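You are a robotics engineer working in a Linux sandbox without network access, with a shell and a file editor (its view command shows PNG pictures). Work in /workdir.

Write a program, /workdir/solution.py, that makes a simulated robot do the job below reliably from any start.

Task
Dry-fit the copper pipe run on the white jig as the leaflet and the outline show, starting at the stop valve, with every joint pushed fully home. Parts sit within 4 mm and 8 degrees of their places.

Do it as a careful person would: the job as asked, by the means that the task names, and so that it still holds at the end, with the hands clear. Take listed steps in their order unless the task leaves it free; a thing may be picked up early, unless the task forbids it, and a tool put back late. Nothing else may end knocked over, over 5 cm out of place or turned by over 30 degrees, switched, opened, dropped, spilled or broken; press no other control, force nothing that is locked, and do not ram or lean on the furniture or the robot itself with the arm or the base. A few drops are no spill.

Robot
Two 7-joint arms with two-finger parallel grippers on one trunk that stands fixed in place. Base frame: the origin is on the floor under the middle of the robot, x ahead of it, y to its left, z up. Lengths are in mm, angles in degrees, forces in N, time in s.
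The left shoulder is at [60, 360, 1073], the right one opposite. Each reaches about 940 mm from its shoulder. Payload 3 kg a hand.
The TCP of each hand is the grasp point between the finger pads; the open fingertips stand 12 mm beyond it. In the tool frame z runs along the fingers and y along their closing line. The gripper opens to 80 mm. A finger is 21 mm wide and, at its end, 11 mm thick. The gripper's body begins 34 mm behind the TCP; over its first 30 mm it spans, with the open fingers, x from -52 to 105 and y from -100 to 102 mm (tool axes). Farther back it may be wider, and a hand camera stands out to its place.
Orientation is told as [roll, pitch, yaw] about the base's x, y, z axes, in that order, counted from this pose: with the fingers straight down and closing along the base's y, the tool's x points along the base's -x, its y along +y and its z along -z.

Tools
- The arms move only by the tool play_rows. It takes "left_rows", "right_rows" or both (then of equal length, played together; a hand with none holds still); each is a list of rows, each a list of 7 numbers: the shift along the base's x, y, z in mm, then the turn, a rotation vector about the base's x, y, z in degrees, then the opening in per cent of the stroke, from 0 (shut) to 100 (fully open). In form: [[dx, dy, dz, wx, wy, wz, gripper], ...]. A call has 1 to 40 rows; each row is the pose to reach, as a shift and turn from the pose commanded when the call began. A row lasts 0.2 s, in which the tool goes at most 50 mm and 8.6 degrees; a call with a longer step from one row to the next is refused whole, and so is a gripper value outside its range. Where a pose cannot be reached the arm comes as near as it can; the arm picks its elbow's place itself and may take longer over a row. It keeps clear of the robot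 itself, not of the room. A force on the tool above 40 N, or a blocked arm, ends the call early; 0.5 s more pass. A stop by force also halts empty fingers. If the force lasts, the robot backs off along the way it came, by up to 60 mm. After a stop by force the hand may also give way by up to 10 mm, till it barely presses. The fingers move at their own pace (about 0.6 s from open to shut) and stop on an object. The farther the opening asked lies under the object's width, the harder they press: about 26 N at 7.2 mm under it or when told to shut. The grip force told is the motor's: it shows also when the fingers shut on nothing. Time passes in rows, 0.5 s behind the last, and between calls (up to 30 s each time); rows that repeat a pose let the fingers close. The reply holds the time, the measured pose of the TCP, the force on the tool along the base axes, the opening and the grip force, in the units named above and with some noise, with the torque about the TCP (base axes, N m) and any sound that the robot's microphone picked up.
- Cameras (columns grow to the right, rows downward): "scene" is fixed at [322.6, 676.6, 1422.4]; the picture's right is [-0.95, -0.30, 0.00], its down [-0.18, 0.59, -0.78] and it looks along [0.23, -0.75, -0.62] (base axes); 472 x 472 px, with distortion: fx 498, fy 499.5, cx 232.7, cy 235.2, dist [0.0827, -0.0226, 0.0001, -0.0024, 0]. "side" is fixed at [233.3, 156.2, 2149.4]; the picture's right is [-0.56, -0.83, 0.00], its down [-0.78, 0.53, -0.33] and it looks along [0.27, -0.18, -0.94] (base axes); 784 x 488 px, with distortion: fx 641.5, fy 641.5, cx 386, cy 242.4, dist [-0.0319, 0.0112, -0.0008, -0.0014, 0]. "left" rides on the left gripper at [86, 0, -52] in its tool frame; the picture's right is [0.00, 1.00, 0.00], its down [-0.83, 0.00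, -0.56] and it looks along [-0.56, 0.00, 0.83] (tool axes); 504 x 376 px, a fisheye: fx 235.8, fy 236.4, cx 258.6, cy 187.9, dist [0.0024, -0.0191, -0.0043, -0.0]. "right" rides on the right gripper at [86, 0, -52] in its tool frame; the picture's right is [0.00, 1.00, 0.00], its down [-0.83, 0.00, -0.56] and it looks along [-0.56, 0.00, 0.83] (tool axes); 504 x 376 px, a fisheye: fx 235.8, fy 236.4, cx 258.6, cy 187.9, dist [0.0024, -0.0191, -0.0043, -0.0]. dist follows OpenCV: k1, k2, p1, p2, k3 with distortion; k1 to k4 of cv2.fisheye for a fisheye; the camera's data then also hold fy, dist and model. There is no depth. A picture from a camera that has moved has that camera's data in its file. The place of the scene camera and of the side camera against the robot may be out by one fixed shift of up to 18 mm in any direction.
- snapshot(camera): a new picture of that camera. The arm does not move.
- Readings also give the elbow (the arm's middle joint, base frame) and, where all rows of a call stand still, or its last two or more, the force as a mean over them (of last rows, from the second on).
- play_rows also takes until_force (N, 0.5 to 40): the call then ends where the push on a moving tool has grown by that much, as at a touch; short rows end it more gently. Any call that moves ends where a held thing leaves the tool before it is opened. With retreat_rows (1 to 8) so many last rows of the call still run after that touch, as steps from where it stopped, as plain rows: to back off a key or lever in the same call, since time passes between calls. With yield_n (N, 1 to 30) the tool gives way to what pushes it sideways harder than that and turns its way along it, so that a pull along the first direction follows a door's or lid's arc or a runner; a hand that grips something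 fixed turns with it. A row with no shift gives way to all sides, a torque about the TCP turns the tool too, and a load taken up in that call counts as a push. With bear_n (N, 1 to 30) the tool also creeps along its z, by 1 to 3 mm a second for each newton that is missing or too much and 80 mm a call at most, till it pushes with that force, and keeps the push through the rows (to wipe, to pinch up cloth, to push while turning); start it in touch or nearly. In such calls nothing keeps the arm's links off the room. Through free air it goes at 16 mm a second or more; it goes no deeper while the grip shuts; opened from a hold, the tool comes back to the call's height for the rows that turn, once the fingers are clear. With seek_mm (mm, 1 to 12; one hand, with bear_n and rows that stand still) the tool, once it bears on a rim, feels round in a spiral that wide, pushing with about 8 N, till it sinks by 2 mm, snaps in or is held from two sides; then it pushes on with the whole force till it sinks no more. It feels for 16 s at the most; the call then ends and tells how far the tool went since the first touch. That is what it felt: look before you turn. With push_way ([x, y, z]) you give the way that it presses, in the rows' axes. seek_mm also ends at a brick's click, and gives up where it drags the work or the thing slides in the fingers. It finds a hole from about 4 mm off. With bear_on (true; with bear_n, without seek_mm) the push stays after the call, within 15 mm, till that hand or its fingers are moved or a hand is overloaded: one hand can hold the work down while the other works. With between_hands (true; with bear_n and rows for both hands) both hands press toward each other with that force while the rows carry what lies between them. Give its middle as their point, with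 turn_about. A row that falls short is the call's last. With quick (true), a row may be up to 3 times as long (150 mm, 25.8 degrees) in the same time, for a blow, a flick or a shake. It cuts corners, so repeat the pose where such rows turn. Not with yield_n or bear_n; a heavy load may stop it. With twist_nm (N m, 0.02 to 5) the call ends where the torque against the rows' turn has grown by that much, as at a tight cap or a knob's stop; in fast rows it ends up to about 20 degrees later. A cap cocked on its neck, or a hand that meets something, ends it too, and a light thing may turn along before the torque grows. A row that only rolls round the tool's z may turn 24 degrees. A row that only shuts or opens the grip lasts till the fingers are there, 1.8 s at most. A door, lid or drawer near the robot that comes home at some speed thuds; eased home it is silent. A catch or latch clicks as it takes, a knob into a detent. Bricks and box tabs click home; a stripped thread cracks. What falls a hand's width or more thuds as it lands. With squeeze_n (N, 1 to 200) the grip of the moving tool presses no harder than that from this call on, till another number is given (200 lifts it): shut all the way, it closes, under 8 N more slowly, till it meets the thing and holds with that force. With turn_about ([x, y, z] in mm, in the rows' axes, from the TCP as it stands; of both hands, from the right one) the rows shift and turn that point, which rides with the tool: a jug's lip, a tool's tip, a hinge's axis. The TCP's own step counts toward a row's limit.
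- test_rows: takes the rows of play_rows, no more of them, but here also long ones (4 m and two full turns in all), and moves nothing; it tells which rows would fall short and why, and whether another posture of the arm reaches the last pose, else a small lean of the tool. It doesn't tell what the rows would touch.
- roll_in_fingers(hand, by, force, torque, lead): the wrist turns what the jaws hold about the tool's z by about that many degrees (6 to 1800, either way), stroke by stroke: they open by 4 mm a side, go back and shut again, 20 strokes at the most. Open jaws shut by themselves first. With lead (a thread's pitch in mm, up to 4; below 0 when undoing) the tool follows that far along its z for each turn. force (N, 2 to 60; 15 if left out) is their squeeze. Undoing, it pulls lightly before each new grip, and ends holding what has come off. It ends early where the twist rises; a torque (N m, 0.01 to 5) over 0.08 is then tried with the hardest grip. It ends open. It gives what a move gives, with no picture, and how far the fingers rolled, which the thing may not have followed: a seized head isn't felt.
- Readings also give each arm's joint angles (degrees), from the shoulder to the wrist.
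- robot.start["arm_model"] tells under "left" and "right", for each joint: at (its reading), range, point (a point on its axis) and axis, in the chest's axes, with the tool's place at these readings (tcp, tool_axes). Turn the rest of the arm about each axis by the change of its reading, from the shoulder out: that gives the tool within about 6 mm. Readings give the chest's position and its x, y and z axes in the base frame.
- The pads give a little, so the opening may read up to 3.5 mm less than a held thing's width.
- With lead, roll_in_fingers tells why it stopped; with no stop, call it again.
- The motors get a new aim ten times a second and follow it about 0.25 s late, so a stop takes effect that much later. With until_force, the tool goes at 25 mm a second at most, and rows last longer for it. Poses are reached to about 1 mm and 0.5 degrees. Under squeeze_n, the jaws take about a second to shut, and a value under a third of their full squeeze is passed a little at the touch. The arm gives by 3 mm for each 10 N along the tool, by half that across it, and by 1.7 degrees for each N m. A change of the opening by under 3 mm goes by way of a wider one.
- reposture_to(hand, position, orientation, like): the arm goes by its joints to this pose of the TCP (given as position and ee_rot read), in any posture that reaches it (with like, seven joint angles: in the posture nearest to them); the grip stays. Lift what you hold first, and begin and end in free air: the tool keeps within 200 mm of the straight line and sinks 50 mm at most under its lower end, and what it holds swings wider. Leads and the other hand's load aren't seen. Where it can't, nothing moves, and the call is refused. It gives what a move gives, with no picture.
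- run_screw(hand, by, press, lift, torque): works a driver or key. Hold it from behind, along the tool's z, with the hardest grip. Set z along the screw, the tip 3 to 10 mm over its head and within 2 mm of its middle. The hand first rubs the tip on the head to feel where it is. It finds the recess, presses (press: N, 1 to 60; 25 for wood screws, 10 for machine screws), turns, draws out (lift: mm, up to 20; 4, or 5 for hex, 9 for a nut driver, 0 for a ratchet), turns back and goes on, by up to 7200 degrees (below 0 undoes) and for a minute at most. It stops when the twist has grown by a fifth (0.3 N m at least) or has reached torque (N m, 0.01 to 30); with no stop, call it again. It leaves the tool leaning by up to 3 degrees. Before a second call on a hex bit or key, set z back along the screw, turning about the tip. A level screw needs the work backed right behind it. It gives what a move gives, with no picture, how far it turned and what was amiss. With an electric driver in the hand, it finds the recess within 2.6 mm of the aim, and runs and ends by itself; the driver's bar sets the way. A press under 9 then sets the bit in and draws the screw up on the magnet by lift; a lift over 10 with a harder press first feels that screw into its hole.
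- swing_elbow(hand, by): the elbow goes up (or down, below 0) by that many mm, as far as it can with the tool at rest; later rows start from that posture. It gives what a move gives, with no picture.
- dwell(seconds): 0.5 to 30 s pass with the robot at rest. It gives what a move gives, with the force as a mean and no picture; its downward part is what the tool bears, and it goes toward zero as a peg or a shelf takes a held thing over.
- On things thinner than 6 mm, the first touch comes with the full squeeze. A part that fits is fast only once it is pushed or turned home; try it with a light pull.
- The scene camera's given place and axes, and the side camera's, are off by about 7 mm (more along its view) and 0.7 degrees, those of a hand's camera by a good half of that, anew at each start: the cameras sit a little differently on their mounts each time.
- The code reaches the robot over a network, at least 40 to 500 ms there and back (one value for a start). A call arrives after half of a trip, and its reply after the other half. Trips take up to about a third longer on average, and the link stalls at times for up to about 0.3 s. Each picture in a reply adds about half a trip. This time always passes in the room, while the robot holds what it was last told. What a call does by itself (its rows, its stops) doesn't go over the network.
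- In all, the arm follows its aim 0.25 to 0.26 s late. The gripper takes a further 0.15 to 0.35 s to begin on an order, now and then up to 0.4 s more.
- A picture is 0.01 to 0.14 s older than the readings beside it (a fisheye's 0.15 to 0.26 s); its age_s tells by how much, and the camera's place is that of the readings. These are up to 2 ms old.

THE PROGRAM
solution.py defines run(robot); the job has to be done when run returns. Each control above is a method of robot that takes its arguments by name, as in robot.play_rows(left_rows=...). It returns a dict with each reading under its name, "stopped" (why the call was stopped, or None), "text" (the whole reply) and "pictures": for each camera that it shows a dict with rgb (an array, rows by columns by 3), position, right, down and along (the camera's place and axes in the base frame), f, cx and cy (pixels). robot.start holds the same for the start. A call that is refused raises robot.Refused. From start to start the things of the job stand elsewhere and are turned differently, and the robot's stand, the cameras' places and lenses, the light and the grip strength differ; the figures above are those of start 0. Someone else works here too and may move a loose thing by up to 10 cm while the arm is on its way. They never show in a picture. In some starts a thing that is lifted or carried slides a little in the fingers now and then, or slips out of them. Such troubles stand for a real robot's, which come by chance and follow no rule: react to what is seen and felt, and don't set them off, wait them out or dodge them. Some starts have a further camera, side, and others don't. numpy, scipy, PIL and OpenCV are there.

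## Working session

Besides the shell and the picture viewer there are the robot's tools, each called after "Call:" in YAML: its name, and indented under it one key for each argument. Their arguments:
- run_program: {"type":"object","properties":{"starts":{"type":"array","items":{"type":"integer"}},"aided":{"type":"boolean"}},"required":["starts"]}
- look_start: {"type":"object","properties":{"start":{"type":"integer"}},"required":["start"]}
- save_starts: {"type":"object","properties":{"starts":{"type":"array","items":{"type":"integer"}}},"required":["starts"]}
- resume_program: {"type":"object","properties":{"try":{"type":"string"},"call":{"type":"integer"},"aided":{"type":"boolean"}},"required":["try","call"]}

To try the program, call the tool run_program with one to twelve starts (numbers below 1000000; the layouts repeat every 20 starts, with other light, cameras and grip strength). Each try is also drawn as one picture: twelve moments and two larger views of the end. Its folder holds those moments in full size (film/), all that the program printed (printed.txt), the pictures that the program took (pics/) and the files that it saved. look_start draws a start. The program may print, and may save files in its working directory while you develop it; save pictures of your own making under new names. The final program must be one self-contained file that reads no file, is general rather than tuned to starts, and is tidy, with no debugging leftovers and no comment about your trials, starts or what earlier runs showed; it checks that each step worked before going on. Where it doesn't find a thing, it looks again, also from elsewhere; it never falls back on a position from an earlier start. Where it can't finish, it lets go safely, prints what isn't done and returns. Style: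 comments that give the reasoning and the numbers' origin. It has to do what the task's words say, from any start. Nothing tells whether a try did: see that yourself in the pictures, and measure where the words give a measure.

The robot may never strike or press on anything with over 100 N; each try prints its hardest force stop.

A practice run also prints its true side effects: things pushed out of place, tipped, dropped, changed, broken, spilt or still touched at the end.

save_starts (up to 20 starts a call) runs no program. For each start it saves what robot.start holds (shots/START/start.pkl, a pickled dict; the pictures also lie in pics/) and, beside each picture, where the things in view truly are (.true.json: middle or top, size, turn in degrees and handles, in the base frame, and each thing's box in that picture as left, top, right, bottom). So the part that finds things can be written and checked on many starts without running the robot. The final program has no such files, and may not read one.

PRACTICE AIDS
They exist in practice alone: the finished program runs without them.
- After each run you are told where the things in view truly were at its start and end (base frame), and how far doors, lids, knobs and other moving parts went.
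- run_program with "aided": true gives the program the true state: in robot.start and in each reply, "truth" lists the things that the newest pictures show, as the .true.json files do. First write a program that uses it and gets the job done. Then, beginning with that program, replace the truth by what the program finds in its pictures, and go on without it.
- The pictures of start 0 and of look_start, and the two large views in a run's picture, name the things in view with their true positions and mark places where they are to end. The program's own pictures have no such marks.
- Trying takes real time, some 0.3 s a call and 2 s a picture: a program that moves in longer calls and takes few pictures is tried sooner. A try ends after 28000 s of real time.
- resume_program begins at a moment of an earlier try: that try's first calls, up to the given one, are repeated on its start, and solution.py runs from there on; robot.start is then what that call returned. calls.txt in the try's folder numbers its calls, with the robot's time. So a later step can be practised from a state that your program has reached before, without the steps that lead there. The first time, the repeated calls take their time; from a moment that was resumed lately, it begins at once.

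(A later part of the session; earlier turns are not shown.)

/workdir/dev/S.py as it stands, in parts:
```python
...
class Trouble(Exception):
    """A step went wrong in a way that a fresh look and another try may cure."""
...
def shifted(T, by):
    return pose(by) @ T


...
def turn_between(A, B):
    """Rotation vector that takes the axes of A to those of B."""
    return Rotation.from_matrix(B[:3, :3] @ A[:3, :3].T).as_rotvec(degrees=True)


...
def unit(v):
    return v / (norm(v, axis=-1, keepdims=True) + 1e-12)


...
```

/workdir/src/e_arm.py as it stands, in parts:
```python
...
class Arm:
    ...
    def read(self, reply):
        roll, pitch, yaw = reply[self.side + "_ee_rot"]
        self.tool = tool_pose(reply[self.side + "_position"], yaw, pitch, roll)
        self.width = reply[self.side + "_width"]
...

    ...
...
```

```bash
        self.elbow = np.array(reply[self.side + "_elbow"])
        self.stopped = reply["stopped"]

    def wrist(self, T):
        """The wrist's centre and the hand's turn against the arm, with the elbow on top.

        By the arm model the centre lies 207 mm behind the TCP and 88 mm toward the forearm,
        and the last joint has the middle of its range at 45 degrees of turn inward.
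        """
        back = T[:3, 3] - 207 * T[:3, 2]
        out = back - self.shoulder - 200 * UP
        out = unit(out - T[:3, 2] * (out @ T[:3, 2]))
        turn = np.degrees(np.arctan2(-out @ T[:3, 1], -out @ T[:3, 0]))
        return back - 88 * out, wrap(turn + 45 * self.outward)

    def strain(self, T):
        """0 for an easy pose, growing toward the limits, None beyond them.

        The stretched arm is 719 mm from shoulder to wrist; the last joint turns 164 degrees.
        """
        centre, turn = self.wrist(T)
        stretch = norm(centre - self.shoulder)
        if not 230 < stretch < 706 or abs(turn) > 148:
            return None
        return max(0, stretch - 670) / 20 + max(0, abs(turn) - 100) / 60

    def play(self, path, still=2, **options):
        """Run through the poses of path, one a row. Returns whether a touch ended it."""
        rows = [[*(T[:3, 3] - self.aim[:3, 3]), *turn_between(self.aim, T), self.opening / .8]
                for T in [*path] + [path[-1]] * still]
        try:
            self.read(self.robot.play_rows(**{self.side + "_rows": np.array(rows).tolist()}, **options))
        except self.robot.Refused as refusal:
            raise Trouble(f"a move was refused: {refusal}")
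        short = norm(self.tool[:3, 3] - path[-1][:3, 3]) > 12 or norm(turn_between(self.tool, path[-1])) > 5
        self.aim = self.tool if self.stopped or short else path[-1]
        if self.stopped and "until_force" in options and "on the tool changed" in self.stopped:
            return True
        if self.stopped or short:
            raise Trouble(f"the {self.side} arm didn't get there: {self.stopped or 'out of reach'}")
        return False

    def move(self, T, pace=35, spin=0, **options):
        """Straight to T at pace mm a row; spin is a turn about z that the way must include."""
        start = self.aim
        shift = T[:3, 3] - start[:3, 3]
        rest = turn_between(start, level(0, 0, 0, -spin) @ T)
        count = int(max(norm(shift) / pace, (abs(spin) + norm(rest)) / 7)) + 1
        path = []
        for t in np.arange(1, count + 1) / count:
            path.append(level(0, 0, 0, spin * t) @ pose(turn=rest * t) @ start)
            path[-1][:3, 3] = start[:3, 3] + shift * t
        # A long turn swings the elbow out, toward the wall: it is raised again between calls.
        for part in np.array_split(path, max(count // 36, int(abs(spin) // 65)) + 1):
            if self.play(part, **options):
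                return True
            if pace > 20:
                self.raise_elbow()
        return False

    def raise_elbow(self):
        sideways = unit(np.cross(UP, self.wrist(self.tool)[0] - self.shoulder))
        if abs((self.elbow - self.shoulder) @ sideways) > 70:
            try:
                self.read(self.robot.swing_elbow(hand=self.side, by=150))
            except self.robot.Refused:
                pass    # it is as high as it gets

    def settle(self, T, point=(0, 0, 0), within=.35, tries=4):
        """Go to T and take out what the joints' friction leaves, as seen at point (tool frame)."""
        self.move(T, pace=20)
        for _ in range(tries):
            turn = turn_between(self.tool, T)
            if norm(carry(T, point) - carry(self.tool, point)) < within and norm(turn) < .5:
                break
            aim = pose(turn=.7 * turn) @ self.aim
            aim[:3, 3] = self.aim[:3, 3] + .7 * (T[:3, 3] - self.tool[:3, 3])
            self.play([aim])

    def feel(self, shift, force, pace=1):
        """Move by shift till the push grows by force. Returns whether it did.

        A stop takes 0.25 s, so at 1 mm a row the push passes the limit by about 4 N.
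        """
        return self.move(shifted(self.aim, shift), pace, still=1, until_force=force)

    def open_to(self, gap):
        if abs(gap - self.opening) > .1:
            self.opening = gap
            self.play([self.aim], still=3)

    def hand(self):
        """The fingers and the body as they stand, for leaving them out of a picture."""
        return [carry(self.tool, box(*b)) for b in hand_boxes(self.width)[:7]]

    def look(self):
        # a fisheye's picture is a quarter of a second old, so the arm must have come to rest
        self.read(self.robot.dwell(seconds=.5))
        data = self.robot.snapshot(camera=self.side)["pictures"][self.side]
        return View(data, self.mount, self.white, self.hand())


E
cat > src/f_site.py <<'E'
# ------------------------------------------------------------------ what is where

class Part:
    def __init__(self, kind, T):
        self.kind, self.T = kind, T
        self.sure = False       # whether it was seen from close by since it last moved

    def pieces(self):
        return [carry(self.T, p) for p in self.kind.pieces]

    def middle(self):
        return carry(self.T, self.kind.middle)


def grid(low, high, step=3):
    axes = [np.linspace(a, b, int((b - a) / step) + 2) for a, b in zip(low, high)]
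    return np.stack(np.meshgrid(*axes), -1).reshape(-1, 3)


class Site:
    """The work place as last seen: jig, kit board, wall, leaflet and parts."""

    def __init__(self, jig):
        self.jig = jig
        self.boards = [(jig, *PLATE)]   # frame on its top, low and high corner
        self.walls = []                 # a point and the normal toward the free side
        self.loose, self.placed = [], {}
        self.valve = [carry(jig, piece) for piece in VALVE]
        saddle = np.vstack([grid((-3, 12, 0), (3, 16, 15)), grid((-3, -16, 0), (3, -12, 15))])
        self.fixed = np.vstack([carry(jig @ level(x, y, 0, a), saddle) for x, y, a in SADDLES]
                               + [carry(jig, grid(p[0], p[-1], 7)) for p in VALVE])

    def add_rails(self, part):
        """A round part comes between two rails, 30 mm long and 6 mm high, which stay behind."""
        frame = level(*part.T[:2, 3], self.ground(part.T[:3, 3]), heading(part.T[:3, 0]))
        rails = [grid((-15, y, 6), (15, y + 5, 6)) for y in (12, -17)]
        self.fixed = np.vstack([self.fixed, carry(frame, np.vstack(rails))])

    def ground(self, points):
        height = np.full(np.shape(points)[:-1], self.jig[2, 3] - TABLE_TO_JIG)
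        for frame, low, high in self.boards:
            xy = carry(inv(frame), points)[..., :2]
            height[((xy > low) & (xy < high)).all(-1)] = frame[2, 3]
        return height

    def lay(self, kind, xy, yaw):
        """The pose of a part that lies level at xy."""
        return level(*xy, self.ground(np.r_[xy, 0]) + kind.rest, yaw)

    def others(self, part):
        """The pieces of all coloured things near the part."""
        near = [p for p in [*self.loose, *self.placed.values()]
                if p is not part and norm(p.middle() - part.middle()) < 190]
        return [piece for p in near for piece in p.pieces()] + self.valve

    def obstacles(self, but=None):
        """Points on everything but one part, each with the room (4th column) to leave to it."""
        clouds = [(self.fixed, .8)] + [(carry(p.T, p.kind.cloud), room) for parts, room in
                                       ((self.placed.values(), 1), (self.loose, 2.5))
                                       for p in parts if p is not but]
        return np.vstack([np.c_[points, np.full(len(points), room)] for points, room in clouds])

    def clearance(self, T, gap, obstacles):
        """The least spare room round the hand at T; below 0 it would be too close."""
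        boxes = hand_boxes(gap)
        corners = carry(T, boxes[:, CORNERS, range(3)].reshape(-1, 3))
        room = [(corners[:, 2] - self.ground(corners)).min() - 1.2]
        room += [((corners - point) @ normal).min() - 7 for point, normal in self.walls]
        if min(room) >= 0:
            near = obstacles[(abs(obstacles[:, :2] - T[:2, 3]) < 130).all(1)]
            local = carry(inv(T), near[:, :3])[:, None]
            beyond = np.maximum(boxes[:, 0] - local, local - boxes[:, 1])
            room.append((norm(np.maximum(beyond, 0), axis=2).min(1) - near[:, 3]).min(initial=50))
        return min(room)

    def cost(self, arm, T, gap, obstacles):
        """How unwelcome it is for that arm to stand at T; None if it can't."""
        strain = arm.strain(T)
        # the wrist's housing and the forearm's end reach about 100 mm from the wrist's centre
        if strain is None or any((arm.wrist(T)[0] - p) @ n < 110 for p, n in self.walls):
            return None
        room = self.clearance(T, gap, obstacles)
        return None if room < 0 else strain + .5 / (1 + room)

    def inland(self, point):
        """The nearest place where a hand may turn freely, clear of wall, leaflet and valve."""
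        point = np.array(point)
        valve = carry(self.jig, (0, 125, 0)), -self.jig[:3, 1]
        for origin, normal in [valve, *self.walls]:
            away = unit(normal * (1, 1, 0))
            point += away * max(0, 135 - (point - origin) @ away)
        return point


CORNERS = np.array(list(itertools.product((0, 1), repeat=3)))


E
cat > src/g_plan.py <<'E'
# ------------------------------------------------------------------ choosing a grasp

# tool is the tool's pose in the part's frame.
Grasp = namedtuple("Grasp", "tool width cost covers")
SPARE = 11      # the fingers open this much wider than the part to come and go
START_GAP = 2   # between the two ends, before a push


def grasps(kind):
    """Every grip of the part, from both sides, leaning in several ways.

    The pads are centred 3.4 mm beyond the TCP; shallower grips keep the tips off rails.
    """
    for grip in kind.grips:
        rolls = (0,) if kind.is_round else (0, 8, -8)
        for side, pitch, roll, rise in itertools.product((90, -90), (0, 10, -10, 20, -20, 28, -28),
                                                         rolls, (3.4, 5, 6.5, 8)):
            tool = tool_pose((grip.x, grip.y, 0), grip.across + side, pitch, roll) @ pose((0, 0, -rise))
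            # the camera sees what lies on its side of the fingers far better
            hidden = carry(inv(tool), kind.middle)[0] < -10
            yield Grasp(tool, grip.width, grip.cost + 1.5 * hidden + (rise - 3.4) / 3, grip.covers)


def likenesses(kind, T):
    """Poses that the part can't be told from T in: round ones may roll, pipes swap ends."""
    rolls = (0,) if not kind.is_round else (0, 8, -8) if kind is ADAPTOR else (0, 8, -8, 15, -15)
    return [T @ level(0, 0, 0, yaw) @ pose(turn=(roll, 0, 0))
            for yaw in ((0, 180) if kind.is_pipe else (0,)) for roll in rolls]


def lean(T):
    return np.degrees(np.arccos(min(1, -T[2, 2])))


def cheapest(options):
    """The option whose first item, its cost, is least; None if there is none."""
    return min((o for o in options if o[0] is not None), key=lambda o: o[0], default=None)


def plus(*costs):
    return None if None in costs else sum(costs)


def stance(site, arm, kind, T, grasp, obstacles):
    """Cost and tool pose for taking or leaving a part at T with that grasp, or None."""
    gap = min(grasp.width + SPARE, 80)
    tools = [S @ grasp.tool for S in likenesses(kind, T) if S[:3, 0] @ T[:3, 0] > 0]
    return cheapest((plus(site.cost(arm, tool, gap, obstacles), lean(tool) / 15), tool) for tool in tools)


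def approach(site, arm, kind, goal, way, held, width, obstacles):
    """Cost, tool pose at home and the mm left to go, for pushing a part home along way.

    held is the tool's pose in the part's frame. If the fingers would meet a saddle
    before the part is home, they let go early and a fingertip does the rest.
    """
    options = []
    for home in (S @ held for S in likenesses(kind, goal)):
        start = site.cost(arm, shifted(home, -way * (kind.depth + START_GAP + 1)), width, obstacles)
        for left in () if start is None else (0, 3, 6):
            costs = [site.cost(arm, shifted(home, -way * back), gap, obstacles)
                     for back, gap in ((left, width + 7), ((left + kind.depth) / 2, width))]
            if None not in costs:
                options.append((max(start, *costs) + lean(home) / 10 + left / 2, home, left))
                break
    return cheapest(options)


E
cat > src/h_job.py <<'E'
# ------------------------------------------------------------------ the job

CARRY = 62      # the TCP's height over the jig on the way: the load just clears the other parts
RELAY = (-90, -113)     # the middle of the jig's largest free area, which both arms reach
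TABLE_HEIGHT = 740      # only a first guess: the calibration measures the jig's height


class Fitter:
    def __init__(self, robot):
        self.robot = robot
        self.arms = [Arm(robot, side) for side in ("right", "left")]
        self.arm = None         # the one at work; the other one waits aside
        self.site = None
        self.held = None        # the part in the hand
        self.grasp = None       # the tool's pose in that part's frame

    # ---- getting about

    def travel(self, T):
        """To T by way of the carrying height; large turns are made where there is room."""
        arm, site = self.arm, self.site
        start, floor = arm.aim, site.jig[2, 3] + CARRY
        a, b = (np.r_[S[:2, 3], max(S[2, 3], floor)] for S in (start, T))
        turn = wrap(tool_yaw(T) - tool_yaw(start))
        # of the two ways round, take the one that stays within the last joint's range
        needed = (arm.wrist(T)[1] - arm.wrist(start)[1]
                  + heading(b - arm.shoulder) - heading(a - arm.shoulder))
        turn += 360 * round((needed - turn) / 360)
        stations = [(a, start, 0), (b, T, turn), (T[:3, 3], T, 0)]
        if abs(turn) > 12 or norm(b - a) > 130:
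            stations[1:2] = [(site.inland(a), start, 0), (site.inland(b), T, turn), (b, T, 0)]
        for point, axes, spin in stations:
            station = shifted(axes, point - axes[:3, 3])
            if norm(point - arm.aim[:3, 3]) > 2 or norm(turn_between(arm.aim, station)) > 1:
                arm.move(station, spin=spin)

    def park(self):
        """Bring the arm at work back in front of its shoulder, high over the table's edge."""
        if self.arm:
            arm = self.arm
            x, y, _ = self.site.inland(arm.shoulder + (340, 0, 0))
            # The left arm has no wall on its side and can stand farther out.
            self.travel(tool_pose((*self.site.inland(arm.aim[:3, 3])[:2], self.site.jig[2, 3] + 200)))
            arm.move(tool_pose((x, arm.shoulder[1] + 60 if arm.outward > 0 else y, self.site.jig[2, 3] + 260)))
            self.arm = None

    def use(self, arm):
        if arm is not self.arm:
            self.park()
            self.arm = arm
            arm.move(shifted(arm.aim, self.site.inland(arm.aim[:3, 3] + (60, 0, 0)) - arm.aim[:3, 3]))

    def viewpoint(self, arm, target, way, distance, radius):
        """A tool pose that shows the ball (target, radius) from about the direction way."""
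        obstacles, options = self.site.obstacles(), []
        inward = unit((self.site.inland(arm.shoulder + (400, 0, 0)) - target) * (1, 1, 0))
        allowed = np.degrees(np.arctan(radius / distance))
        for give in (0, .2, .4, .7, 1):
            eye = target + distance * unit(way + give * inward)
            for yaw, pitch in itertools.product(range(-180, 180, 30), (0, 15, 30, -15)):
                T = tool_pose(eye, yaw, pitch) @ inv(CAMERA)
                x, y, z = (target - eye) @ T[:3, :3]
                # the picture is free from 11 degrees behind the camera to 52 toward the fingers
                ahead, aside = np.degrees(np.arctan2(-x, z)), np.degrees(np.arctan2(y, np.hypot(x, z)))
                if (allowed - 11 < ahead < 52 - allowed and abs(aside) < 50 - allowed
                        and T[2, 3] > self.site.jig[2, 3] + CARRY - 5):
                    options.append((plus(self.site.cost(arm, T, 80, obstacles), 8 * give, abs(pitch) / 40,
                                         abs(wrap(yaw - tool_yaw(arm.aim))) / 60), T))
            if give and cheapest(options):
                return cheapest(options)

    def look_at(self, target, way=UP, distance=150, radius=35):
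        """A picture of the target, by the arm at work unless the other is much better placed."""
        options = [(found[0] + 4 * (arm is not self.arm), arm, found[1]) for arm in self.arms
                   if (found := self.viewpoint(arm, target, way, distance, radius))]
        if not options:
            raise Trouble("no camera gets a view of it")
        _, arm, T = cheapest(options)
        self.use(arm)
        if arm.opening < 60:
            arm.opening = 80    # the fingers leave the picture on the way
        self.travel(T)
        return arm.look()

    # ---- surveying

    def survey_jig(self):
        """Find the jig, and calibrate both hand cameras on its outline."""
        height = TABLE_HEIGHT + TABLE_TO_JIG
        score, jig = max((find_jig(View(data), height) for data in self.robot.start["pictures"].values()),
                         key=lambda found: found[0])
        for arm, y in itertools.product(self.arms, (200, 380)):
            if score < .25:     # look again from over the middle of the table
                start = arm.aim
                arm.move(tool_pose((480, arm.shoulder[1] - arm.outward * y, height + 320)))
                score, jig = find_jig(arm.look(), height)
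                arm.move(start)
        if score < .25:
            raise Trouble("the jig isn't in sight")
        self.site = Site(jig)
        self.arm = self.arms[1]
        views = []
        for arm in self.arms:
            self.use(arm)
            views.append([])
            # Turns about z show how the camera sits sideways, leans how far back it sits.
            for yaw, pitch, roll, distance in ((0, 20, 0, 260), (0, 0, 0, 230), (-45, 25, 0, 200),
                                               (-85, 15, 0, 230), (0, 20, 20, 200), (0, 20, -20, 200),
                                               (45, 10, 0, 220), (100, 20, 0, 230)):
                target = carry(self.site.jig, (-30, -90 + 40 * arm.outward, 0))
                T = tool_pose(target, -arm.outward * yaw, pitch, roll) @ pose(-distance * LOOKS_ALONG) @ inv(CAMERA)
                for _ in range(4):
                    if arm.strain(T) is None:
                        T = shifted(T, 30 * unit(arm.shoulder - T[:3, 3]))
                if arm.strain(T) is not None:
                    self.travel(T)
                    views[-1].append(arm.look())
                    if len(views) == len(views[0]) == 1:
                        score, jig = find_jig(views[0][0], height)
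                        self.site = Site(jig) if score > .25 else self.site
        jig, mounts, found = calibrate(self.site.jig, views)
        if min(found) < .25:
            raise Trouble("the outline doesn't match the pictures")
        self.site = Site(jig)
        for arm, mount, own in zip(self.arms, mounts, views):
            patches = [view.plan(view.data["rgb"], jig @ pose((*RELAY, 0)), 50, 4) for view in own]
            colours = np.vstack([colour[seen] for colour, seen in patches]).astype(float)
            colours = colours[(colours.max(1) < 250) & (colours.min(1) > 60)]
            arm.mount, arm.white = mount, np.median(colours / colours[:, 1:2], 0)

    def survey_table(self):
        """Find the kit board, the wall at the table's end and the foot of the leaflet."""
        site, step = self.site, 2
        table = site.jig @ pose((0, 0, -TABLE_TO_JIG))
        self.use(self.arms[0])
        target = carry(table, (-20, PLATE[0][1], 0))
        for height in (330, 290):   # first from the jig's end, then from over the board
            self.travel(tool_pose(site.inland(target + (-40, 0, height)), 0, 12) @ inv(CAMERA))
            view = self.arm.look()
            frame, half = table @ pose((50, -350, 0)), np.array([350, 500])
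            wood, seen = view.plan(np.maximum(view.share("wood"), view.share("copper")),
                                   frame @ pose((0, 0, TABLE_TO_KIT)), half, step)
            wood = cv2.morphologyEx(np.uint8(seen & (wood > .5)), cv2.MORPH_OPEN, np.ones((9, 9)))
            felt, seen = view.plan(view.share("felt"), frame, half, step)
            felt = cv2.morphologyEx(np.uint8(seen & (felt > .5)), cv2.MORPH_OPEN, np.ones((3, 3)))
            if felt.sum() < 1000:
                raise Trouble("the table isn't in sight")
            rows, cols = np.nonzero(felt)
            wood[:rows.min()] = wood[:, :cols.min()] = 0    # the floor and the wall are brownish too
            blob = max(cv2.findContours(wood, cv2.RETR_EXTERNAL, cv2.CHAIN_APPROX_NONE)[0],
                       key=cv2.contourArea, default=None)
            if blob is None or cv2.contourArea(blob) * step ** 2 < 200 * 200:
                raise Trouble("the kit board isn't in sight")
            centre, size, angle = cv2.minAreaRect(np.float32(blob[:, 0, ::-1] * step - half))
            board = frame @ level(*centre, TABLE_TO_KIT, angle)
            target = board[:3, 3]
            rows = np.flatnonzero(felt.any(1))
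            offset, slope = straight_edge(rows * step - half[0], felt[rows].argmax(1) * step - half[1])
            site.walls = [(carry(frame, (0, offset, 0)), frame[:3, :3] @ unit(np.array([-slope, 1, 0])))]
            if height > 300:
                paper, seen = view.plan(view.share("paper"), frame, half, step)
                paper = cv2.morphologyEx(np.uint8(seen & (paper > .5)), cv2.MORPH_OPEN, np.ones((3, 3)))
                paper[:(PLATE[1][0] + 20 - 50 + half[0]) // step] = 0
                paper[:, :int(offset + 60 + half[1]) // step] = 0
                cols = np.flatnonzero(paper.any(0))
                leaflet = []
                if len(cols) > 50:
                    offset, slope = straight_edge(cols * step - half[1], paper[:, cols].argmax(0) * step - half[0])
                    # it stands as a tent 193 mm deep and 265 mm high, so it leans back by 20 degrees
                    leaflet = [(carry(frame, (offset, 0, 0)), frame[:3, :3] @ unit(np.array([-1, slope, .36])))]
            site.walls += leaflet
        site.boards[1:] = [(board, -np.array(size) / 2, np.array(size) / 2)]
        self.take_stock(view, target)
        for part in site.loose:
            if part.kind.is_round:
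                site.add_rails(part)

    def wanted(self):
        return Counter(step.kind for n, step in STEPS.items() if n not in self.site.placed)

    def take_stock(self, view, centre, half=200):
        """Replace what is known of the loose parts round centre by what the view shows."""
        site = self.site
        frame = level(*centre[:2], site.jig[2, 3] + AXIS)
        inside = [p for p in site.loose if abs(p.middle() - centre)[:2].max() < half - 40]
        site.loose = [p for p in site.loose if p not in inside]
        hidden = site.valve + [piece for p in [*site.placed.values(), *site.loose] for piece in p.pieces()]
        missing = self.wanted() - Counter(p.kind for p in site.loose)
        found = []
        for kind, count in missing.items():
            for x, y, yaw in candidates(view, kind, frame, half, hidden, count + 4):
                # follow the line of sight to the height at which it would lie there
                point, eye = carry(frame, (x, y, 0)), view.place[:3, 3]
                point += (point - eye) * (site.ground(point) + kind.rest - point[2]) / (point - eye)[2]
                for extra in (0,) if kind.is_pipe or not kind.is_round else (0, 90, 180, 270):
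                    T = site.lay(kind, point[:2], yaw + extra)
                    T, quality = fit(kind, T, [view], hidden, T, lying(kind, .5), 5)
                    found.append((quality * filling(view, kind, T) ** .5, Part(kind, T)))
        # Best first, with a bonus for size: an elbow's shape is also found within a tee.
        taken = []
        for quality, part in sorted(found, key=lambda f: -f[0] - len(f[1].kind.cloud) ** .5 / 200):
            cloud = carry(part.T, part.kind.cloud[::7] * .7 + part.kind.middle * .3)
            if quality > .4 and missing[part.kind] and all(
                    norm(cloud[:, None] - other, axis=2).min() > 4 for other in taken):
                missing[part.kind] -= 1
                taken.append(cloud)
                site.loose.append(part)
                part.quality = quality

    def search(self, kind, first=None):
        """Look over the table, beginning at first, till a loose part of that kind is known."""
        site = self.site
        spots = [] if first is None else [first]
        spots += [frame[:3, 3] for frame, _, _ in site.boards[1:]]
        spots += [carry(site.jig, (x, y, 0)) for x, y in ((-20, -150), (0, 80), (60, -330), (-80, -560),
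                                                         (90, -560), (0, 300))]
        for way, spot in itertools.product((UP, unit(UP + (0, .5, 0))), spots):
            spot = np.r_[spot[:2], site.jig[2, 3]]
            self.take_stock(self.look_at(spot, way, 290, 160), spot)
            if any(p.kind is kind for p in site.loose):
                return
        raise Lost(f"no {kind.name} is to be seen")

    def measure(self, part):
        """Two close pictures, from either side along the part's axis, give its full pose."""
        kind, site = part.kind, self.site
        axis = unit(part.T[:3, 0] * (1, 1, 0))
        if kind.is_pipe:
            axis = np.cross(UP, axis)
        if axis @ (self.arm.tool @ CAMERA @ [0, 0, 0, 1] - [*part.middle(), 1])[:3] < 0:
            axis = -axis
        views = [self.look_at(part.middle(), unit(UP + side * .55 * axis), 160, kind.nose + 5) for side in (1, -1)]
        small = kind.is_round and not kind.is_pipe
        fits = [fit(kind, T, views, site.others(part), T, lying(kind, 3), 7) for T in
                (part.T @ level(0, 0, 0, yaw) for yaw in (range(0, 360, 45) if small else (0,)))]
        T, quality = max(fits, key=lambda f: f[1] + small * np.clip(.3 * mouth_darkness(views, kind, f[0]), -.2, .2))
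        if quality < .5:
            raise Trouble(f"the {kind.name} isn't where it was")
        # What lies within the stereo's error of level on the ground does lie so.
        flat = site.lay(kind, T[:2, 3], heading(T[:3, 0]))
        if abs(flat[2, 3] - T[2, 3]) < 2.5 and norm(turn_between(flat, T)) < 5:
            T, _ = fit(kind, flat, views, site.others(part), flat, (3, 3, .1, .1, .1, 5), 2)
        part.T, part.sure = T, True

    # ---- handling

    def plan(self, part, number):
        """Arm, grasp, tool pose at the part, and where to lay it down if it needs a new grip."""
        site, kind = self.site, part.kind
        obstacles = site.obstacles(but=part)
        goal, way = self.goal(number)
        every = sorted(grasps(kind), key=lambda g: g.cost)
        fitting = {}

        def direct(T, enough=0):
            best = None
            for (k, grasp), arm in itertools.product(enumerate(every), self.arms):
                if best and (grasp.cost > best[0] or best[0] < enough):
                    break
                take = None if grasp.covers else stance(site, arm, kind, T, grasp, obstacles)
                if take and (k, arm) not in fitting:
                    fitting[k, arm] = approach(site, arm, kind, goal, way, grasp.tool, grasp.width, obstacles)
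                if take and fitting[k, arm]:
                    option = grasp.cost + take[0] + fitting[k, arm][0] + .5 * (arm is not self.arm), arm, grasp, take[1]
                    best = cheapest([option, best or option])
            return best

        best = direct(part.T)
        if best and (best[0] < 7 or part.relayed):
            return *best[1:], None
        takes = sorted(((grasp.cost + take[0], arm, grasp, take[1]) for grasp in every for arm in self.arms
                        if (take := stance(site, arm, kind, part.T, grasp, obstacles))), key=lambda t: t[0])
        options = []
        for spot in self.free_spots(part):
            for cost, arm, grasp, tool in takes[:12]:
                if leave := stance(site, arm, kind, spot, grasp, obstacles):
                    if onward := direct(spot, enough=3):
                        options.append((.3 * (cost + leave[0]) + onward[0], arm, grasp, tool, leave[1]))
                    break
        relay = cheapest(options)
        if best and (not relay or best[0] < relay[0] + 3):
            return *best[1:], None
        if not relay:
            raise Trouble(f"no grip takes the {kind.name} to its place")
        return relay[1:]

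    def free_spots(self, part):
        """Poses on the jig's free area in which the part could be laid down."""
        for shift in ((0, 0), (0, 45), (0, -45)):
            xy = carry(self.site.jig, (*np.add(RELAY, shift), 0))[:2]
            if all(norm(p.middle()[:2] - xy) > p.kind.nose + part.kind.nose + 15
                   for p in self.site.loose if p is not part):
                return [self.site.lay(part.kind, xy, yaw) for yaw in range(0, 360, 45)]
        return []

    def pick(self, part, arm, grasp, tool):
        kind, site = part.kind, self.site
        self.use(arm)
        held = inv(part.T) @ tool
        arm.opening = 80
        self.travel(tool @ pose((0, 0, -55)))
        # a last look: it may have been moved in the meantime
        T, quality = fit(kind, part.T, [arm.look()], site.others(part), part.T, (3, 3, .1, .1, .1, 3), 4)
        if quality < .45 or norm(T[:3, 3] - part.T[:3, 3]) > 3:
            raise Trouble(f"the {kind.name} isn't where it was")
        tool = shifted(tool, .5 * (T[:3, 3] - part.T[:3, 3]))
        arm.opening = min(grasp.width + SPARE, 80)
        arm.settle(tool @ pose((0, 0, -30)), within=.6, tries=2)
        if arm.feel(tool[:3, 2] * 29, 7, pace=3):
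            raise Trouble(f"the fingers met something beside the {kind.name}")
        arm.settle(tool, within=.5, tries=2)
        self.shut()
        if not -4.5 < arm.width - grasp.width < 2.5:
            raise Trouble(f"the fingers closed to {arm.width:.0f} mm on the {kind.name}")
        site.loose.remove(part)
        self.held, self.grasp, self.width = part, held, grasp.width
        arm.move(shifted(arm.aim, 20 * UP), pace=8, still=0)

    def shut(self):
        self.arm.opening = 0
        self.arm.play([self.arm.aim], still=5)

    def check_hold(self):
        """See how the part sits in the fingers, now that it has been carried."""
        arm, part = self.arm, self.held
        if arm.width < self.width - 6:
            raise Trouble(f"the {part.kind.name} has left the fingers")
        view = arm.look()
        part.T = arm.tool @ inv(self.grasp)
        # The pads fix it across the fingers; it can slide and swing between them.
        spread = (4, .4, 3, 0 if part.kind.is_round else 4, 5, .7 if part.kind.is_pipe else 3)
        T, quality = fit(part.kind, part.T, [view], self.site.others(part), arm.tool, spread, 6)
        if quality < .5:
            raise Trouble(f"the {part.kind.name} has shifted in the fingers")
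        part.T, self.grasp = T, inv(T) @ arm.tool

    def let_go(self):
        """Open just enough, and draw the fingers out along themselves."""
        arm, part = self.arm, self.held
        part.T = arm.tool @ inv(self.grasp)
        arm.open_to(min(self.width + 7, 80))
        self.held, part.sure = None, False
        self.site.loose.append(part)
        arm.move(arm.aim @ pose((0, 0, -32)), pace=10, still=0)

    def lay_down(self, tool):
        """Lower the held part at that tool pose till it touches, and let go."""
        arm, part = self.arm, self.held
        self.travel(shifted(tool, 35 * UP))
        if not arm.feel(-25 * UP, 4, pace=3) and not arm.feel(-16 * UP, 3, pace=.8):
            raise Trouble(f"the {part.kind.name} found no ground")
        self.let_go()
        part.relayed = True

    # ---- joining

    def goal(self, number):
        """Where the step's part is at home, in line with the part it joins; and the way to push."""
        site, step = self.site, STEPS[number]
        goal, way = self.drawn(number), site.jig[:3, :3] @ level(0, 0, 0, step.push)[:3, 0]
        if step.joins in site.placed:
            meet = goal[:3, 3] + way * (step.kind.nose - step.kind.depth)
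            off = carry(site.placed[step.joins].T @ inv(self.drawn(step.joins)), meet) - meet
            goal = shifted(goal, off * (1, 1, 0))
        return goal, way

    def drawn(self, number):
        step = STEPS[number]
        return self.site.jig @ level(step.x, step.y, AXIS, step.yaw)

    def insert(self, number):
        arm, part, site = self.arm, self.held, self.site
        kind, obstacles = part.kind, site.obstacles()
        goal, way = self.goal(number)
        back = -way * (kind.depth + START_GAP)
        for looked in (False, True):
            found = approach(site, arm, kind, goal, way, self.grasp, self.width, obstacles)
            if not found:
                raise Trouble(f"as it sits in the fingers, the {kind.name} can't be brought home")
            _, home, left = found
            if not looked:
                self.travel(shifted(home, back + 35 * UP))
                self.check_hold()
        nose = carry(inv(home), goal[:3, 3] + way * kind.nose)
        start = shifted(home, back)
        arm.settle(shifted(start, 18 * UP), nose, .5)
        if arm.feel(-17.5 * UP, 5, pace=1.5) and arm.tool[2, 3] > start[2, 3] + 2.5:
            raise Trouble(f"the {kind.name} sat down on something")

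        def progress():     # along the way, across it and upward, from where the ends meet
            off = carry(arm.tool, nose) - carry(start, nose)
            return np.array([off @ way - START_GAP, off @ np.cross(UP, way), off @ UP])

        # A joint takes the end only within about 0.7 mm. Where it doesn't, try the nearest
        # place not tried yet; the height is less sure than the side.
        places = np.array([(a, b) for a in np.arange(-2, 2.1, .25) for b in np.arange(-2.5, 3.6, .25)])
        rank = np.hypot(places[:, 0] * 1.3, places[:, 1])
        for _ in range(25):
            side, up = places[rank.argmin()]
            arm.settle(shifted(start, side * np.cross(UP, way) + up * UP), nose, .3, 3)
            if not arm.feel(way * (START_GAP + 6), 5) or progress()[0] > 3.5:
                break
            print("   blocked", progress().round(2), (side, up))
            rank[norm(places - progress()[1:], axis=1) < .8] += 5
            rank[norm(places - (side, up), axis=1) < .4] += 1
            arm.move(shifted(arm.aim, -way * (progress()[0] + START_GAP)), still=0)
        else:
            raise Trouble(f"the {kind.name} didn't find the joint")
        # It is in: on to the stop, or as far as the fingers may go.
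        end = kind.depth - left if left else kind.depth + 5
        for force in (9, 14):
            if progress()[0] < min(end, kind.depth) - .7:
                arm.feel(way * (end - progress()[0]), force)
        print("   in", progress().round(2), left)
        arm.move(shifted(arm.aim, -way * .5), still=0)
        self.let_go()
        site.loose.remove(part)
        part.T = goal @ level(0, 0, 0, 0)
        site.placed[number] = part

    def inspect(self, number):
        """Look at a placed part. Returns how far its joint stands open."""
        site, part = self.site, self.site.placed[number]
        goal, way = self.goal(number)
        view = self.look_at(carry(goal, part.kind.middle), UP, 150 + part.kind.nose, part.kind.nose)
        fits = [fit(part.kind, T, [view], site.others(part), T, (6, 6, .3, .5, .5, 3), 4)
                for T in (shifted(goal, -way * back) for back in (0, 6, 13))]
        T, quality = max(fits, key=lambda f: f[1])
        off = goal[:3, 3] - T[:3, 3]
        gap = off @ way
        print("   seen", number, round(quality, 2), (site.jig[:3, :3].T @ off).round(2), turn_between(goal, T).round(1))
        if quality < .45 or gap > part.kind.depth - 2 or norm(off - gap * way) > 3.5 or norm(turn_between(goal, T)) > 7:
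            del site.placed[number]
            site.loose.append(part)
            raise Trouble(f"the {part.kind.name} isn't in its joint")
        part.T = T
        return gap

    def press(self, number, force=10):
        """Push a placed part home from behind with the shut fingers."""
        site, part = self.site, self.site.placed[number]
        way = self.goal(number)[1]
        cloud = carry(part.T, part.kind.cloud) - part.T[:3, 3]
        rear = part.T[:3, 3] + way * (cloud @ way)[norm(np.cross(cloud, way), axis=1) < 15].min()
        everything, rest = site.obstacles(), site.obstacles(but=part)
        options = []
        for arm, yaw, lean_out in itertools.product(self.arms, (0, 90, 180, 270), (0, 12, 24)):
            # the fingers lean away from the robot where reach or the leaflet ask for it
            T = pose(rear + 5 * UP, (0, -lean_out, 0)) @ tool_pose((0, 0, 0), heading(way) + yaw)
            for back in (15, 19, 23, 27):
                start = shifted(T, -way * back)
                cost = plus(site.cost(arm, start, 0, everything + (0, 0, 0, 2)),
                            site.cost(arm, shifted(start, way * 8), 0, rest),
                            lean_out / 12, yaw % 180 / 45, 3 * (arm is not self.arm),
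                            abs(wrap(tool_yaw(T) - tool_yaw(arm.aim))) / 180)
                if cost is not None:
                    options.append((cost, arm, start))
                    break
        if not options:
            raise Trouble(f"no fingertip gets behind the {part.kind.name}")
        _, arm, start = cheapest(options)
        self.use(arm)
        arm.opening = 0
        self.travel(shifted(start, 35 * UP))
        arm.settle(shifted(start, 27 * UP), within=1, tries=2)
        if arm.feel(-27 * UP, 6, pace=3):
            raise Trouble(f"the fingers met something behind the {part.kind.name}")
        touched = arm.feel(way * (part.kind.depth + 10), force)
        print("   pressed", number, touched, ((arm.tool[:3, 3] - rear) @ way).round(1))
        arm.move(shifted(arm.aim, -way * 6), pace=4, still=0)
        arm.move(shifted(arm.aim, 35 * UP), pace=12, still=0)

    # ---- the sequence

    def fit_part(self, number):
        """Bring one part from wherever it lies into its joint."""
        kind, site = STEPS[number].kind, self.site
        for _ in range(4):      # more than one round only if it is laid down for a new grip
            if not any(p.kind is kind for p in site.loose):
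                self.search(kind)
            part = min((p for p in site.loose if p.kind is kind),
                       key=lambda p: norm(p.middle() - carry(site.jig, (*RELAY, 0))))
            self.measure(part)
            arm, grasp, tool, relay = self.plan(part, number)
            self.pick(part, arm, grasp, tool)
            if relay is None:
                return self.insert(number)
            self.lay_down(relay)
        raise Trouble(f"no grip takes the {kind.name} to its place")

    def seat(self, number):
        for _ in range(3):
            if self.inspect(number) < .8:
                return
            self.press(number)
        raise Trouble(f"the {STEPS[number].kind.name} won't go home")

    def run(self):
        self.survey_jig()
        self.survey_table()
        for number in STEPS:
            self.fit_part(number)
            self.seat(number)
        self.park()


class Lost(Exception):
    """A part is nowhere to be seen."""


Part.relayed = False


def lying(kind, doubt):
    """The spread of a fit for a part on the ground; only an elbow tips over by itself."""
    tip = 12 if kind is ELBOW else 2 * doubt
    return 10, 10, doubt, 0 if kind.is_round else tip, tip, 20


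def run(robot):
    Fitter(robot).run()
E
cat > src/z_dbg.py <<'E'


# ===== development hooks
import pickle, time, traceback, functools
LOG = []
_me = [None]
def _fmt(T): return np.r_[T[:3, 3], Rotation.from_matrix(T[:3, :3]).as_euler('xyz', degrees=True)].round(1).tolist()
def _fmt_tool(T): return _fmt(T @ DOWNWARD)
_now = [0, 0]
_read = Arm.read
def _r(self, reply):
    _read(self, reply); _now[0] = reply['time']; self.reply = reply
    ex = [k for k in reply if 'lean' in k or 'sound' in k or 'heard' in k]
    if ex: print('   !!', reply['time'], {k: reply[k] for k in ex})
    if DEBUG.get('calls'): print('      .', reply['time'], self.side[0], _fmt_tool(self.tool), self.width, reply[self.side + '_force'], (self.stopped or '')[:70], self.elbow.round())
Arm.read = _r
_vinit = View.__init__
VIEWS = []
def _vi(self, *a, **k):
    _vinit(self, *a, **k); self.id = len(VIEWS); VIEWS.append((a, k))
View.__init__ = _vi
_fit = fit
def fit(kind, start, views, others, pivot, spread, reach=6):
    T, q = _fit(kind, start, views, others, pivot, spread, reach)
    import sys; who = sys._getframe(1).f_code.co_name
    if who != 'take_stock':
        LOG.append(dict(who=who, kind=kind.name, start=start, views=[v.id for v in views], others=[np.float32(o) for o in others], pivot=pivot, spread=spread, reach=reach, T=T, q=q, t=_now[0]))
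        if who in ('check_hold', 'pick'):
            D = inv(pivot) @ T @ inv(start) @ pivot
            print('   fit', who, len(LOG) - 1, round(q, 2), _fmt(D))
    return T, q
def _wrap(name, after):
    f = getattr(Fitter, name)
    def g(self, *a, **k):
        t = time.process_time(); r = f(self, *a, **k); s = after(self, r, *a)
        if s is not None: print(f'{_now[0]:.0f}s {name} [{time.process_time() - t:.0f}]', s)
        return r
    setattr(Fitter, name, g)
def _rel(s, T): return _fmt(inv(s.site.jig) @ T)
_wrap('survey_jig', lambda s, r: (_fmt(s.site.jig), [(_fmt(a.mount), a.white.round(2).tolist()) for a in s.arms]))
_wrap('survey_table', lambda s, r: ([(carry(inv(s.site.jig), p).round().tolist(), n.round(2).tolist()) for p, n in s.site.walls], _rel(s, s.site.boards[1][0]), s.site.boards[1][2].round()))
_wrap('take_stock', lambda s, r, *a: ' '.join(f'{p.kind.name[:6]}({p.T[0,3]:.0f},{p.T[1,3]:.0f},{heading(p.T[:3,0]):.0f};{getattr(p,"quality",0):.2f})' for p in s.site.loose))
_wrap('measure', lambda s, r, p: (p.kind.name, _fmt(p.T), round(LOG[-1]['q'], 2), len(LOG) - 1))
_wrap('plan', lambda s, r, p, n: (n, r[0].side, _fmt_tool(r[1].tool), 'at', _fmt_tool(r[2]), 'relay', r[3] is not None and _fmt_tool(r[3])))
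_wrap('pick', lambda s, r, *a: s.arm.width)
_wrap('insert', lambda s, r, n: n)
_cal = calibrate
def calibrate(jig, views):
    r = _cal(jig, views); print('cal', _fmt(jig), np.round(r[2], 2)); LOG.append(dict(who='cal', jig=jig, views=[[v.id for v in w] for w in views], r=r)); return r
_run = run
def run(robot):
    try: _run(robot)
    except Exception: print(traceback.format_exc()[-900:])
    finally: pickle.dump((VIEWS, LOG), open('log.pkl', 'wb'))
E
cat > mk.sh <<'E'
#!/bin/bash
# mk.sh [debug dict | final]
cd /workdir; cat src/[a-y]_*.py > dev/S.py
if [ "$1" = final ]; then cp dev/S.py solution.py; else (cat dev/S.py; echo; echo "DEBUG = dict(${1:-})"; cat src/z_dbg.py ${2:-}) > solution.py; fi
python -c "import solution"
E
chmod +x mk.sh; ./mk.sh
cat > dev/t5.py <<'E'
import sys;sys.path.insert(0,'dev')
import S,pickle,time; from dbg import *
L=pickle.load(open('dev/lay.pkl','rb'))
for i in range(20):
    d=pickle.load(open(f'shots/{i}/start.pkl','rb')); t=time.time()
    r={c:S.find_jig(S.View(p),752) for c,p in d['pictures'].items()}
    print(i,' '.join(f"{c} {s:.2f} {(T[:2,3]-L[i]['jig'][:2]).round()} {S.heading(T[:3,0]):.0f}" for c,(s,T) in r.items()),round(time.time()-t,1),d['left_position'],d['right_position'])
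E
python dev/t5.py; grep -a -o "stopped[^{]*{" runs/009_start10/printed.txt | head -3; grep -a -o "force on the tool[^{\[]*" runs/00[5-9]*/printed.txt | cut -d: -f2- | sed 's/[0-9.]\+/N/g' | sort | uniq -c
```

```text
0 scene 0.60 [ 20. -35.] 2 right 0.58 [ -6. -13.] 0 left 0.61 [-8. -3.] 0 side 0.51 [ 2. -7.] 0 3.5 [408.4, 42.0, 1077.8] [394.1, -339.9, 1030.0]
1 scene 0.59 [-8.  1.] 0 right 0.74 [-10.  -7.] 0 left 0.63 [ 2. -3.] 0 side 0.54 [  4. -23.] 0 3.5 [407.4, -51.5, 1105.7] [412.7, -513.1, 1087.3]
2 scene 0.66 [-22.   5.] 0 right 0.72 [-6.  3.] 0 left 0.69 [0. 1.] 0 side 0.61 [-22.  -5.] 0 2.8 [635.0, 14.9, 1106.2] [330.2, -452.0, 1094.2]
3 scene 0.62 [-12. -11.] 0 right 0.71 [-8. -1.] 0 left 0.58 [-8. -1.] 0 side 0.18 [ 46. 183.] -10 3.6 [480.7, -64.3, 1042.5] [446.6, -500.6, 1060.0]
4 scene 0.62 [12. 17.] 0 right 0.73 [-4. -9.] 0 left 0.66 [-4.  3.] 0 side 0.28 [2. 5.] 0 3.4 [477.8, -85.4, 1023.9] [343.9, -457.5, 1034.4]
5 scene 0.63 [14.  7.] 0 right 0.63 [-4. -9.] 0 left 0.64 [-4. -1.] 0 side 0.46 [20.  1.] 0 3.4 [585.1, -2.4, 1050.1] [390.5, -379.3, 1039.4]
6 scene 0.63 [-12.   7.] 0 right 0.67 [ 0. -7.] 0 left 0.53 [ 0. -7.] 0 side 0.16 [72. 57.] -20 3.4 [611.4, 24.9, 1045.0] [306.0, -376.6, 1100.0]
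7 scene 0.66 [ -4. -31.] 0 right 0.66 [ 0. -7.] 0 left 0.66 [-2. -3.] 0 side 0.20 [-52.  53.] -8 3.0 [406.3, -59.4, 1089.1] [325.3, -470.0, 1114.4]
8 scene 0.65 [10. -7.] 0 right 0.56 [6. 3.] 0 left 0.49 [-4. -3.] 0 side 0.36 [6. 5.] 0 3.3 [481.4, -59.5, 1038.9] [420.6, -523.7, 1033.2]
9 scene 0.62 [  2. -27.] 0 right 0.69 [ 0. -1.] 0 left 0.65 [2. 1.] 0 side 0.24 [ 6. -3.] 0 3.7 [483.5, -38.1, 1005.1] [365.7, -318.6, 1044.5]
10 scene 0.40 [  4. -11.] 0 right 0.34 [ -6. -11.] 0 left 0.36 [ 4. -1.] 0 side 0.41 [  8. -15.] 0 3.6 [484.6, -21.2, 1113.8] [444.6, -474.2, 1013.6]
11 scene 0.59 [ 4. 13.] 0 right 0.73 [ 2. -1.] 0 left 0.63 [ 0. -3.] 0 side 0.32 [ -4. -13.] 0 3.4 [408.7, -36.1, 1087.5] [307.6, -467.6, 1041.4]
12 scene 0.62 [  0. -19.] 0 right 0.62 [-10.  -9.] 0 left 0.61 [-2.  1.] 0 side 0.48 [  4. -11.] 0 3.3 [408.9, 38.0, 1111.8] [401.6, -390.0, 1015.9]
13 scene 0.59 [-20.  -1.] 0 right 0.49 [ -8. -15.] 0 left 0.64 [-4.  3.] 0 side 0.38 [-20. -19.] 0 3.3 [509.8, -71.8, 1050.2] [429.0, -516.9, 1027.9]
14 scene 0.64 [10.  7.] 0 right 0.66 [-4. -1.] 0 left 0.61 [ 4. -3.] 0 side 0.16 [-60.  99.] -10 4.0 [553.9, -39.4, 1043.6] [370.0, -426.3, 1086.0]
15 scene 0.57 [8. 9.] 0 right 0.63 [-2. -9.] 0 left 0.60 [-2. -1.] 0 side 0.21 [ 2. -5.] 0 4.6 [625.0, 34.1, 1025.3] [479.1, -429.3, 1073.1]
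16 scene 0.58 [ 2. 11.] 0 right 0.65 [-10. -15.] 0 left 0.62 [-10.   3.] 0 side 0.60 [ -2. -11.] 0 4.5 [409.1, -32.9, 1092.8] [489.9, -475.9, 1102.5]
17 scene 0.63 [-4.  7.] 0 right 0.73 [-12.  -3.] 0 left 0.67 [ 2. -3.] 0 side 0.65 [-12.   9.] 0 3.8 [407.8, 46.2, 1086.1] [419.8, -370.4, 1037.5]
18 scene 0.63 [16. 11.] 0 right 0.67 [0. 1.] 0 left 0.62 [-4. -9.] 0 side 0.45 [10.  1.] 0 4.2 [485.0, 10.4, 1081.4] [291.9, -387.7, 1114.2]
19 scene 0.61 [ 2. -5.] 0 right 0.66 [ 0. -7.] 0 left 0.65 [-2. -3.] 0 side 0.41 [  4. -17.] 0 4.1 [481.7, 56.9, 1018.5] [379.8, -408.9, 1047.5]
stopped in row 2 (right hand): it sank and bears again, or is held from two sides; the commanded pose is now the measured one [514.4, -15.5, 780.4] [-2.2, 4.2, 90.7] F [0.1, -0.2, -0.5] T [0.03, -0.01, -0.01] w 20.5 38.5 {
stopped in row 2 (right hand): it sank and bears again, or is held from two sides; the commanded pose is now the measured one [513.7, -15.2, 780.9] [-1.8, 4.8, 89.5] F [0.5, 0.6, -0.1] T [-0.01, -0.01, 0.01] w 20.5 38.2 {
stopped in row 2 (right hand): it sank and bears again, or is held from two sides; the commanded pose is now the measured one [510.6, -36.8, 772.5] [0.7, -0.2, 88.5] F [0.6, -0.4, 0.2] T [-0.05, 0.02, -0.02] w 20.5 37.9 {
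      1 force on the tool changed by as much as was asked; the commanded pose now lies on the row's line, as far along as the tool got
     13 force on the tool changed by as much as was asked; the commanded pose now lies on the row's line, as far along as the tool got 
     13 force on the tool changed by as much as was asked; the commanded pose now lies on the row's line, as far along as the tool got"}
      1 force on the tool passed its limit at N N (the readings are from after the stop); the commanded pose is now the measured one 
      1 force on the tool passed its limit at N N (the readings are from after the stop); the commanded pose is now the measured one'}
```

```bash
cd /workdir; python - <<'E'
s=open('src/e_arm.py').read()
old=s[s.index("        short = norm(self.tool"):s.index("    def move(self")]
new='''        if self.stopped and "until_force" in options and "on the tool changed" in self.stopped:
            # the robot's own aim now lies on the rows' line, as far along as the tool got
            way = unit(path[-1][:3, 3] - self.aim[:3, 3])
            self.aim = shifted(self.aim, way * ((self.tool - self.aim)[:3, 3] @ way))
            return True
        self.aim = path[-1]
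        if (self.stopped or norm((self.tool - self.aim)[:3, 3]) > 12
                or norm(turn_between(self.tool, self.aim)) > 5):
            self.aim = self.tool
            raise Trouble(f"the {self.side} arm didn't get there: {self.stopped or 'out of reach'}")
        return False

'''
open('src/e_arm.py','w').write(s.replace(old,new))
E
./mk.sh calls=1
```

```text
(no output)
```

Call:
run_program:
  starts: [4]

```text
start 4: the program ran to its end; ended at 183 s after 106 calls; force stops 0; side effects: none; picture: runs/011_start4/film.png
truly, at the start (base frame, mm): medium copper pipe middle [602.0, -353.0, 765.0], turned -93.0 degrees; beaded copper tee middle [497.0, -231.0, 769.0], turned -93.0 degrees; medium copper pipe middle [609.0, -203.0, 765.0], turned -93.0 degrees; beaded copper tee middle [414.0, -227.0, 769.0], turned -93.0 degrees; short copper pipe middle [596.0, -503.0, 765.0], turned -93.0 degrees; beaded copper elbow middle [492.0, -330.0, 769.0], turned -93.0 degrees; long copper pipe middle [598.0, -453.0, 765.0], turned -93.0 degrees; copper stop end middle [487.0, -414.0, 769.0], turned -93.0 degrees; short copper pipe middle [607.0, -253.0, 765.0], turned -93.0 degrees; beaded copper elbow middle [409.0, -326.0, 769.0], turned -93.0 degrees; long copper pipe middle [604.0, -303.0, 765.0], turned -93.0 degrees; copper stop end middle [484.0, -480.0, 769.0], turned -93.0 degrees; short copper pipe middle [600.0, -403.0, 765.0], turned -93.0 degrees; brass tap adaptor middle [413.0, -411.0, 768.0], turned -93.0 degrees; thread cap middle [404.0, -477.0, 767.0], turned -93.0 degrees; copper kit board middle [514.0, -349.0, 750.0], turned -93.0 degrees
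truly, at the end (base frame, mm): medium copper pipe middle [602.0, -353.0, 765.0], turned -93.0 degrees; beaded copper tee middle [497.0, -231.0, 769.0], turned -93.0 degrees; medium copper pipe middle [512.0, 172.0, 766.0], turned 0.0 degrees; beaded copper tee middle [414.0, -227.0, 769.0], turned -93.0 degrees; short copper pipe middle [596.0, -503.0, 765.0], turned -93.0 degrees; beaded copper elbow middle [492.0, -330.0, 769.0], turned -93.0 degrees; long copper pipe middle [598.0, -453.0, 765.0], turned -93.0 degrees; copper stop end middle [487.0, -414.0, 769.0], turned -93.0 degrees; short copper pipe middle [607.0, -253.0, 765.0], turned -93.0 degrees; beaded copper elbow middle [409.0, -326.0, 769.0], turned -93.0 degrees; long copper pipe middle [604.0, -303.0, 765.0], turned -93.0 degrees; copper stop end middle [484.0, -480.0, 769.0], turned -93.0 degrees; short copper pipe middle [600.0, -403.0, 765.0], turned -93.0 degrees; brass tap adaptor middle [413.0, -411.0, 768.0], turned -93.0 degrees; thread cap middle [404.0, -477.0, 767.0], turned -93.0 degrees
 tool changed by as mu [ 271. -175. 1241.]
      . 160.5 r [512.4, 113.0, 770.8, 0.0, 1.0, 90.4] 20.5 [-0.1, 0.3, 2.4]  [ 271. -175. 1241.]
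      . 161.6 r [512.6, 113.1, 770.7, 0.0, 0.9, 90.4] 20.5 [-0.3, -0.1, 4.5]  [ 271. -175. 1241.]
      . 162.8 r [512.4, 113.2, 770.6, -0.2, 0.9, 90.3] 20.5 [-0.5, -0.2, 5.7]  [ 268. -176. 1244.]
      . 164.0 r [512.4, 113.2, 770.6, -0.2, 0.9, 90.4] 20.5 [-0.3, 0.1, 6.1]  [ 271. -178. 1242.]
      . 166.5 r [512.6, 120.6, 769.9, -0.2, 0.9, 90.4] 20.5 [0.0, -2.6, 5.8]  [ 271. -174. 1238.]
      . 170.4 r [512.6, 133.3, 769.6, 0.2, 1.2, 90.3] 20.5 [-0.7, -1.4, 3.0] stopped in row 17 (right hand): the force on the tool changed by as mu [ 272. -167. 1231.]
      . 172.3 r [512.6, 133.3, 769.5, 0.2, 1.3, 90.3] 20.5 [-1.7, -2.3, 2.9] stopped in row 7 (right hand): the force on the tool changed by as muc [ 272. -167. 1231.]
   in [18.2  -0.49 -0.51] 0
      . 173.1 r [512.5, 133.3, 769.5, 0.1, 1.2, 90.2] 20.5 [1.6, -2.6, 6.0]  [ 272. -168. 1230.]
      . 175.0 r [512.3, 133.3, 769.5, 0.1, 1.2, 90.2] 28.3 [0.0, -0.2, 0.6]  [ 272. -168. 1230.]
      . 176.4 r [512.1, 133.3, 798.5, 0.4, 1.5, 90.2] 28.3 [-0.8, 0.8, -1.0]  [ 264. -175. 1248.]
176s insert [0] 2
      . 178.4 r [512.2, 133.7, 813.3, 0.3, 1.4, 90.2] 79.6 [0.6, 0.2, 0.0]  [ 259. -177. 1256.]
      . 179.6 r [511.6, 101.3, 813.7, 0.3, 1.4, 90.2] 79.6 [0.4, -0.5, 0.8]  [ 260. -193. 1273.]
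      . 181.9 r [477.7, 102.2, 891.8, 0.1, 15.4, 120.1] 79.6 [-0.8, 0.9, -0.2]  [ 216. -200. 1309.]
      . 183.3 r [477.0, 220.0, 891.4, 0.2, 15.4, 120.1] 79.6 [0.5, 0.7, -0.4]  [ 235. -133. 1233.]
tion.py", line 1379, in run
    Fitter(robot).run()
    ~~~~~~~~~~~~~~~~~^^
  File "solution.py", line 1361, in run
    self.seat(number)
    ~~~~~~~~~^^^^^^^^
  File "solution.py", line 1351, in seat
    if self.inspect(number) < .8:
       ~~~~~~~~~~~~^^^^^^^^
  File "solution.py", line 1283, in inspect
    view = self.look_at(carry(goal, part.kind.middle), UP, 150 + part.kind.nose, part.kind.nose)
  File "solution.py", line 940, in look_at
    self.travel(T)
    ~~~~~~~~~~~^^^
  File "solution.py", line 893, in travel
    arm.move(station, spin=spin)
    ~~~~~~~~^^^^^^^^^^^^^^^^^^^^
  File "solution.py", line 646, in move
    if self.play(part, **options):
       ~~~~~~~~~^^^^^^^^^^^^^^^^^
  File "solution.py", line 631, in play
    raise Trouble(f"the {self.side} arm didn't get there: {self.stopped or 'out of reach'}")
<run_path>.Trouble: the right arm didn't get there: out of reach
```

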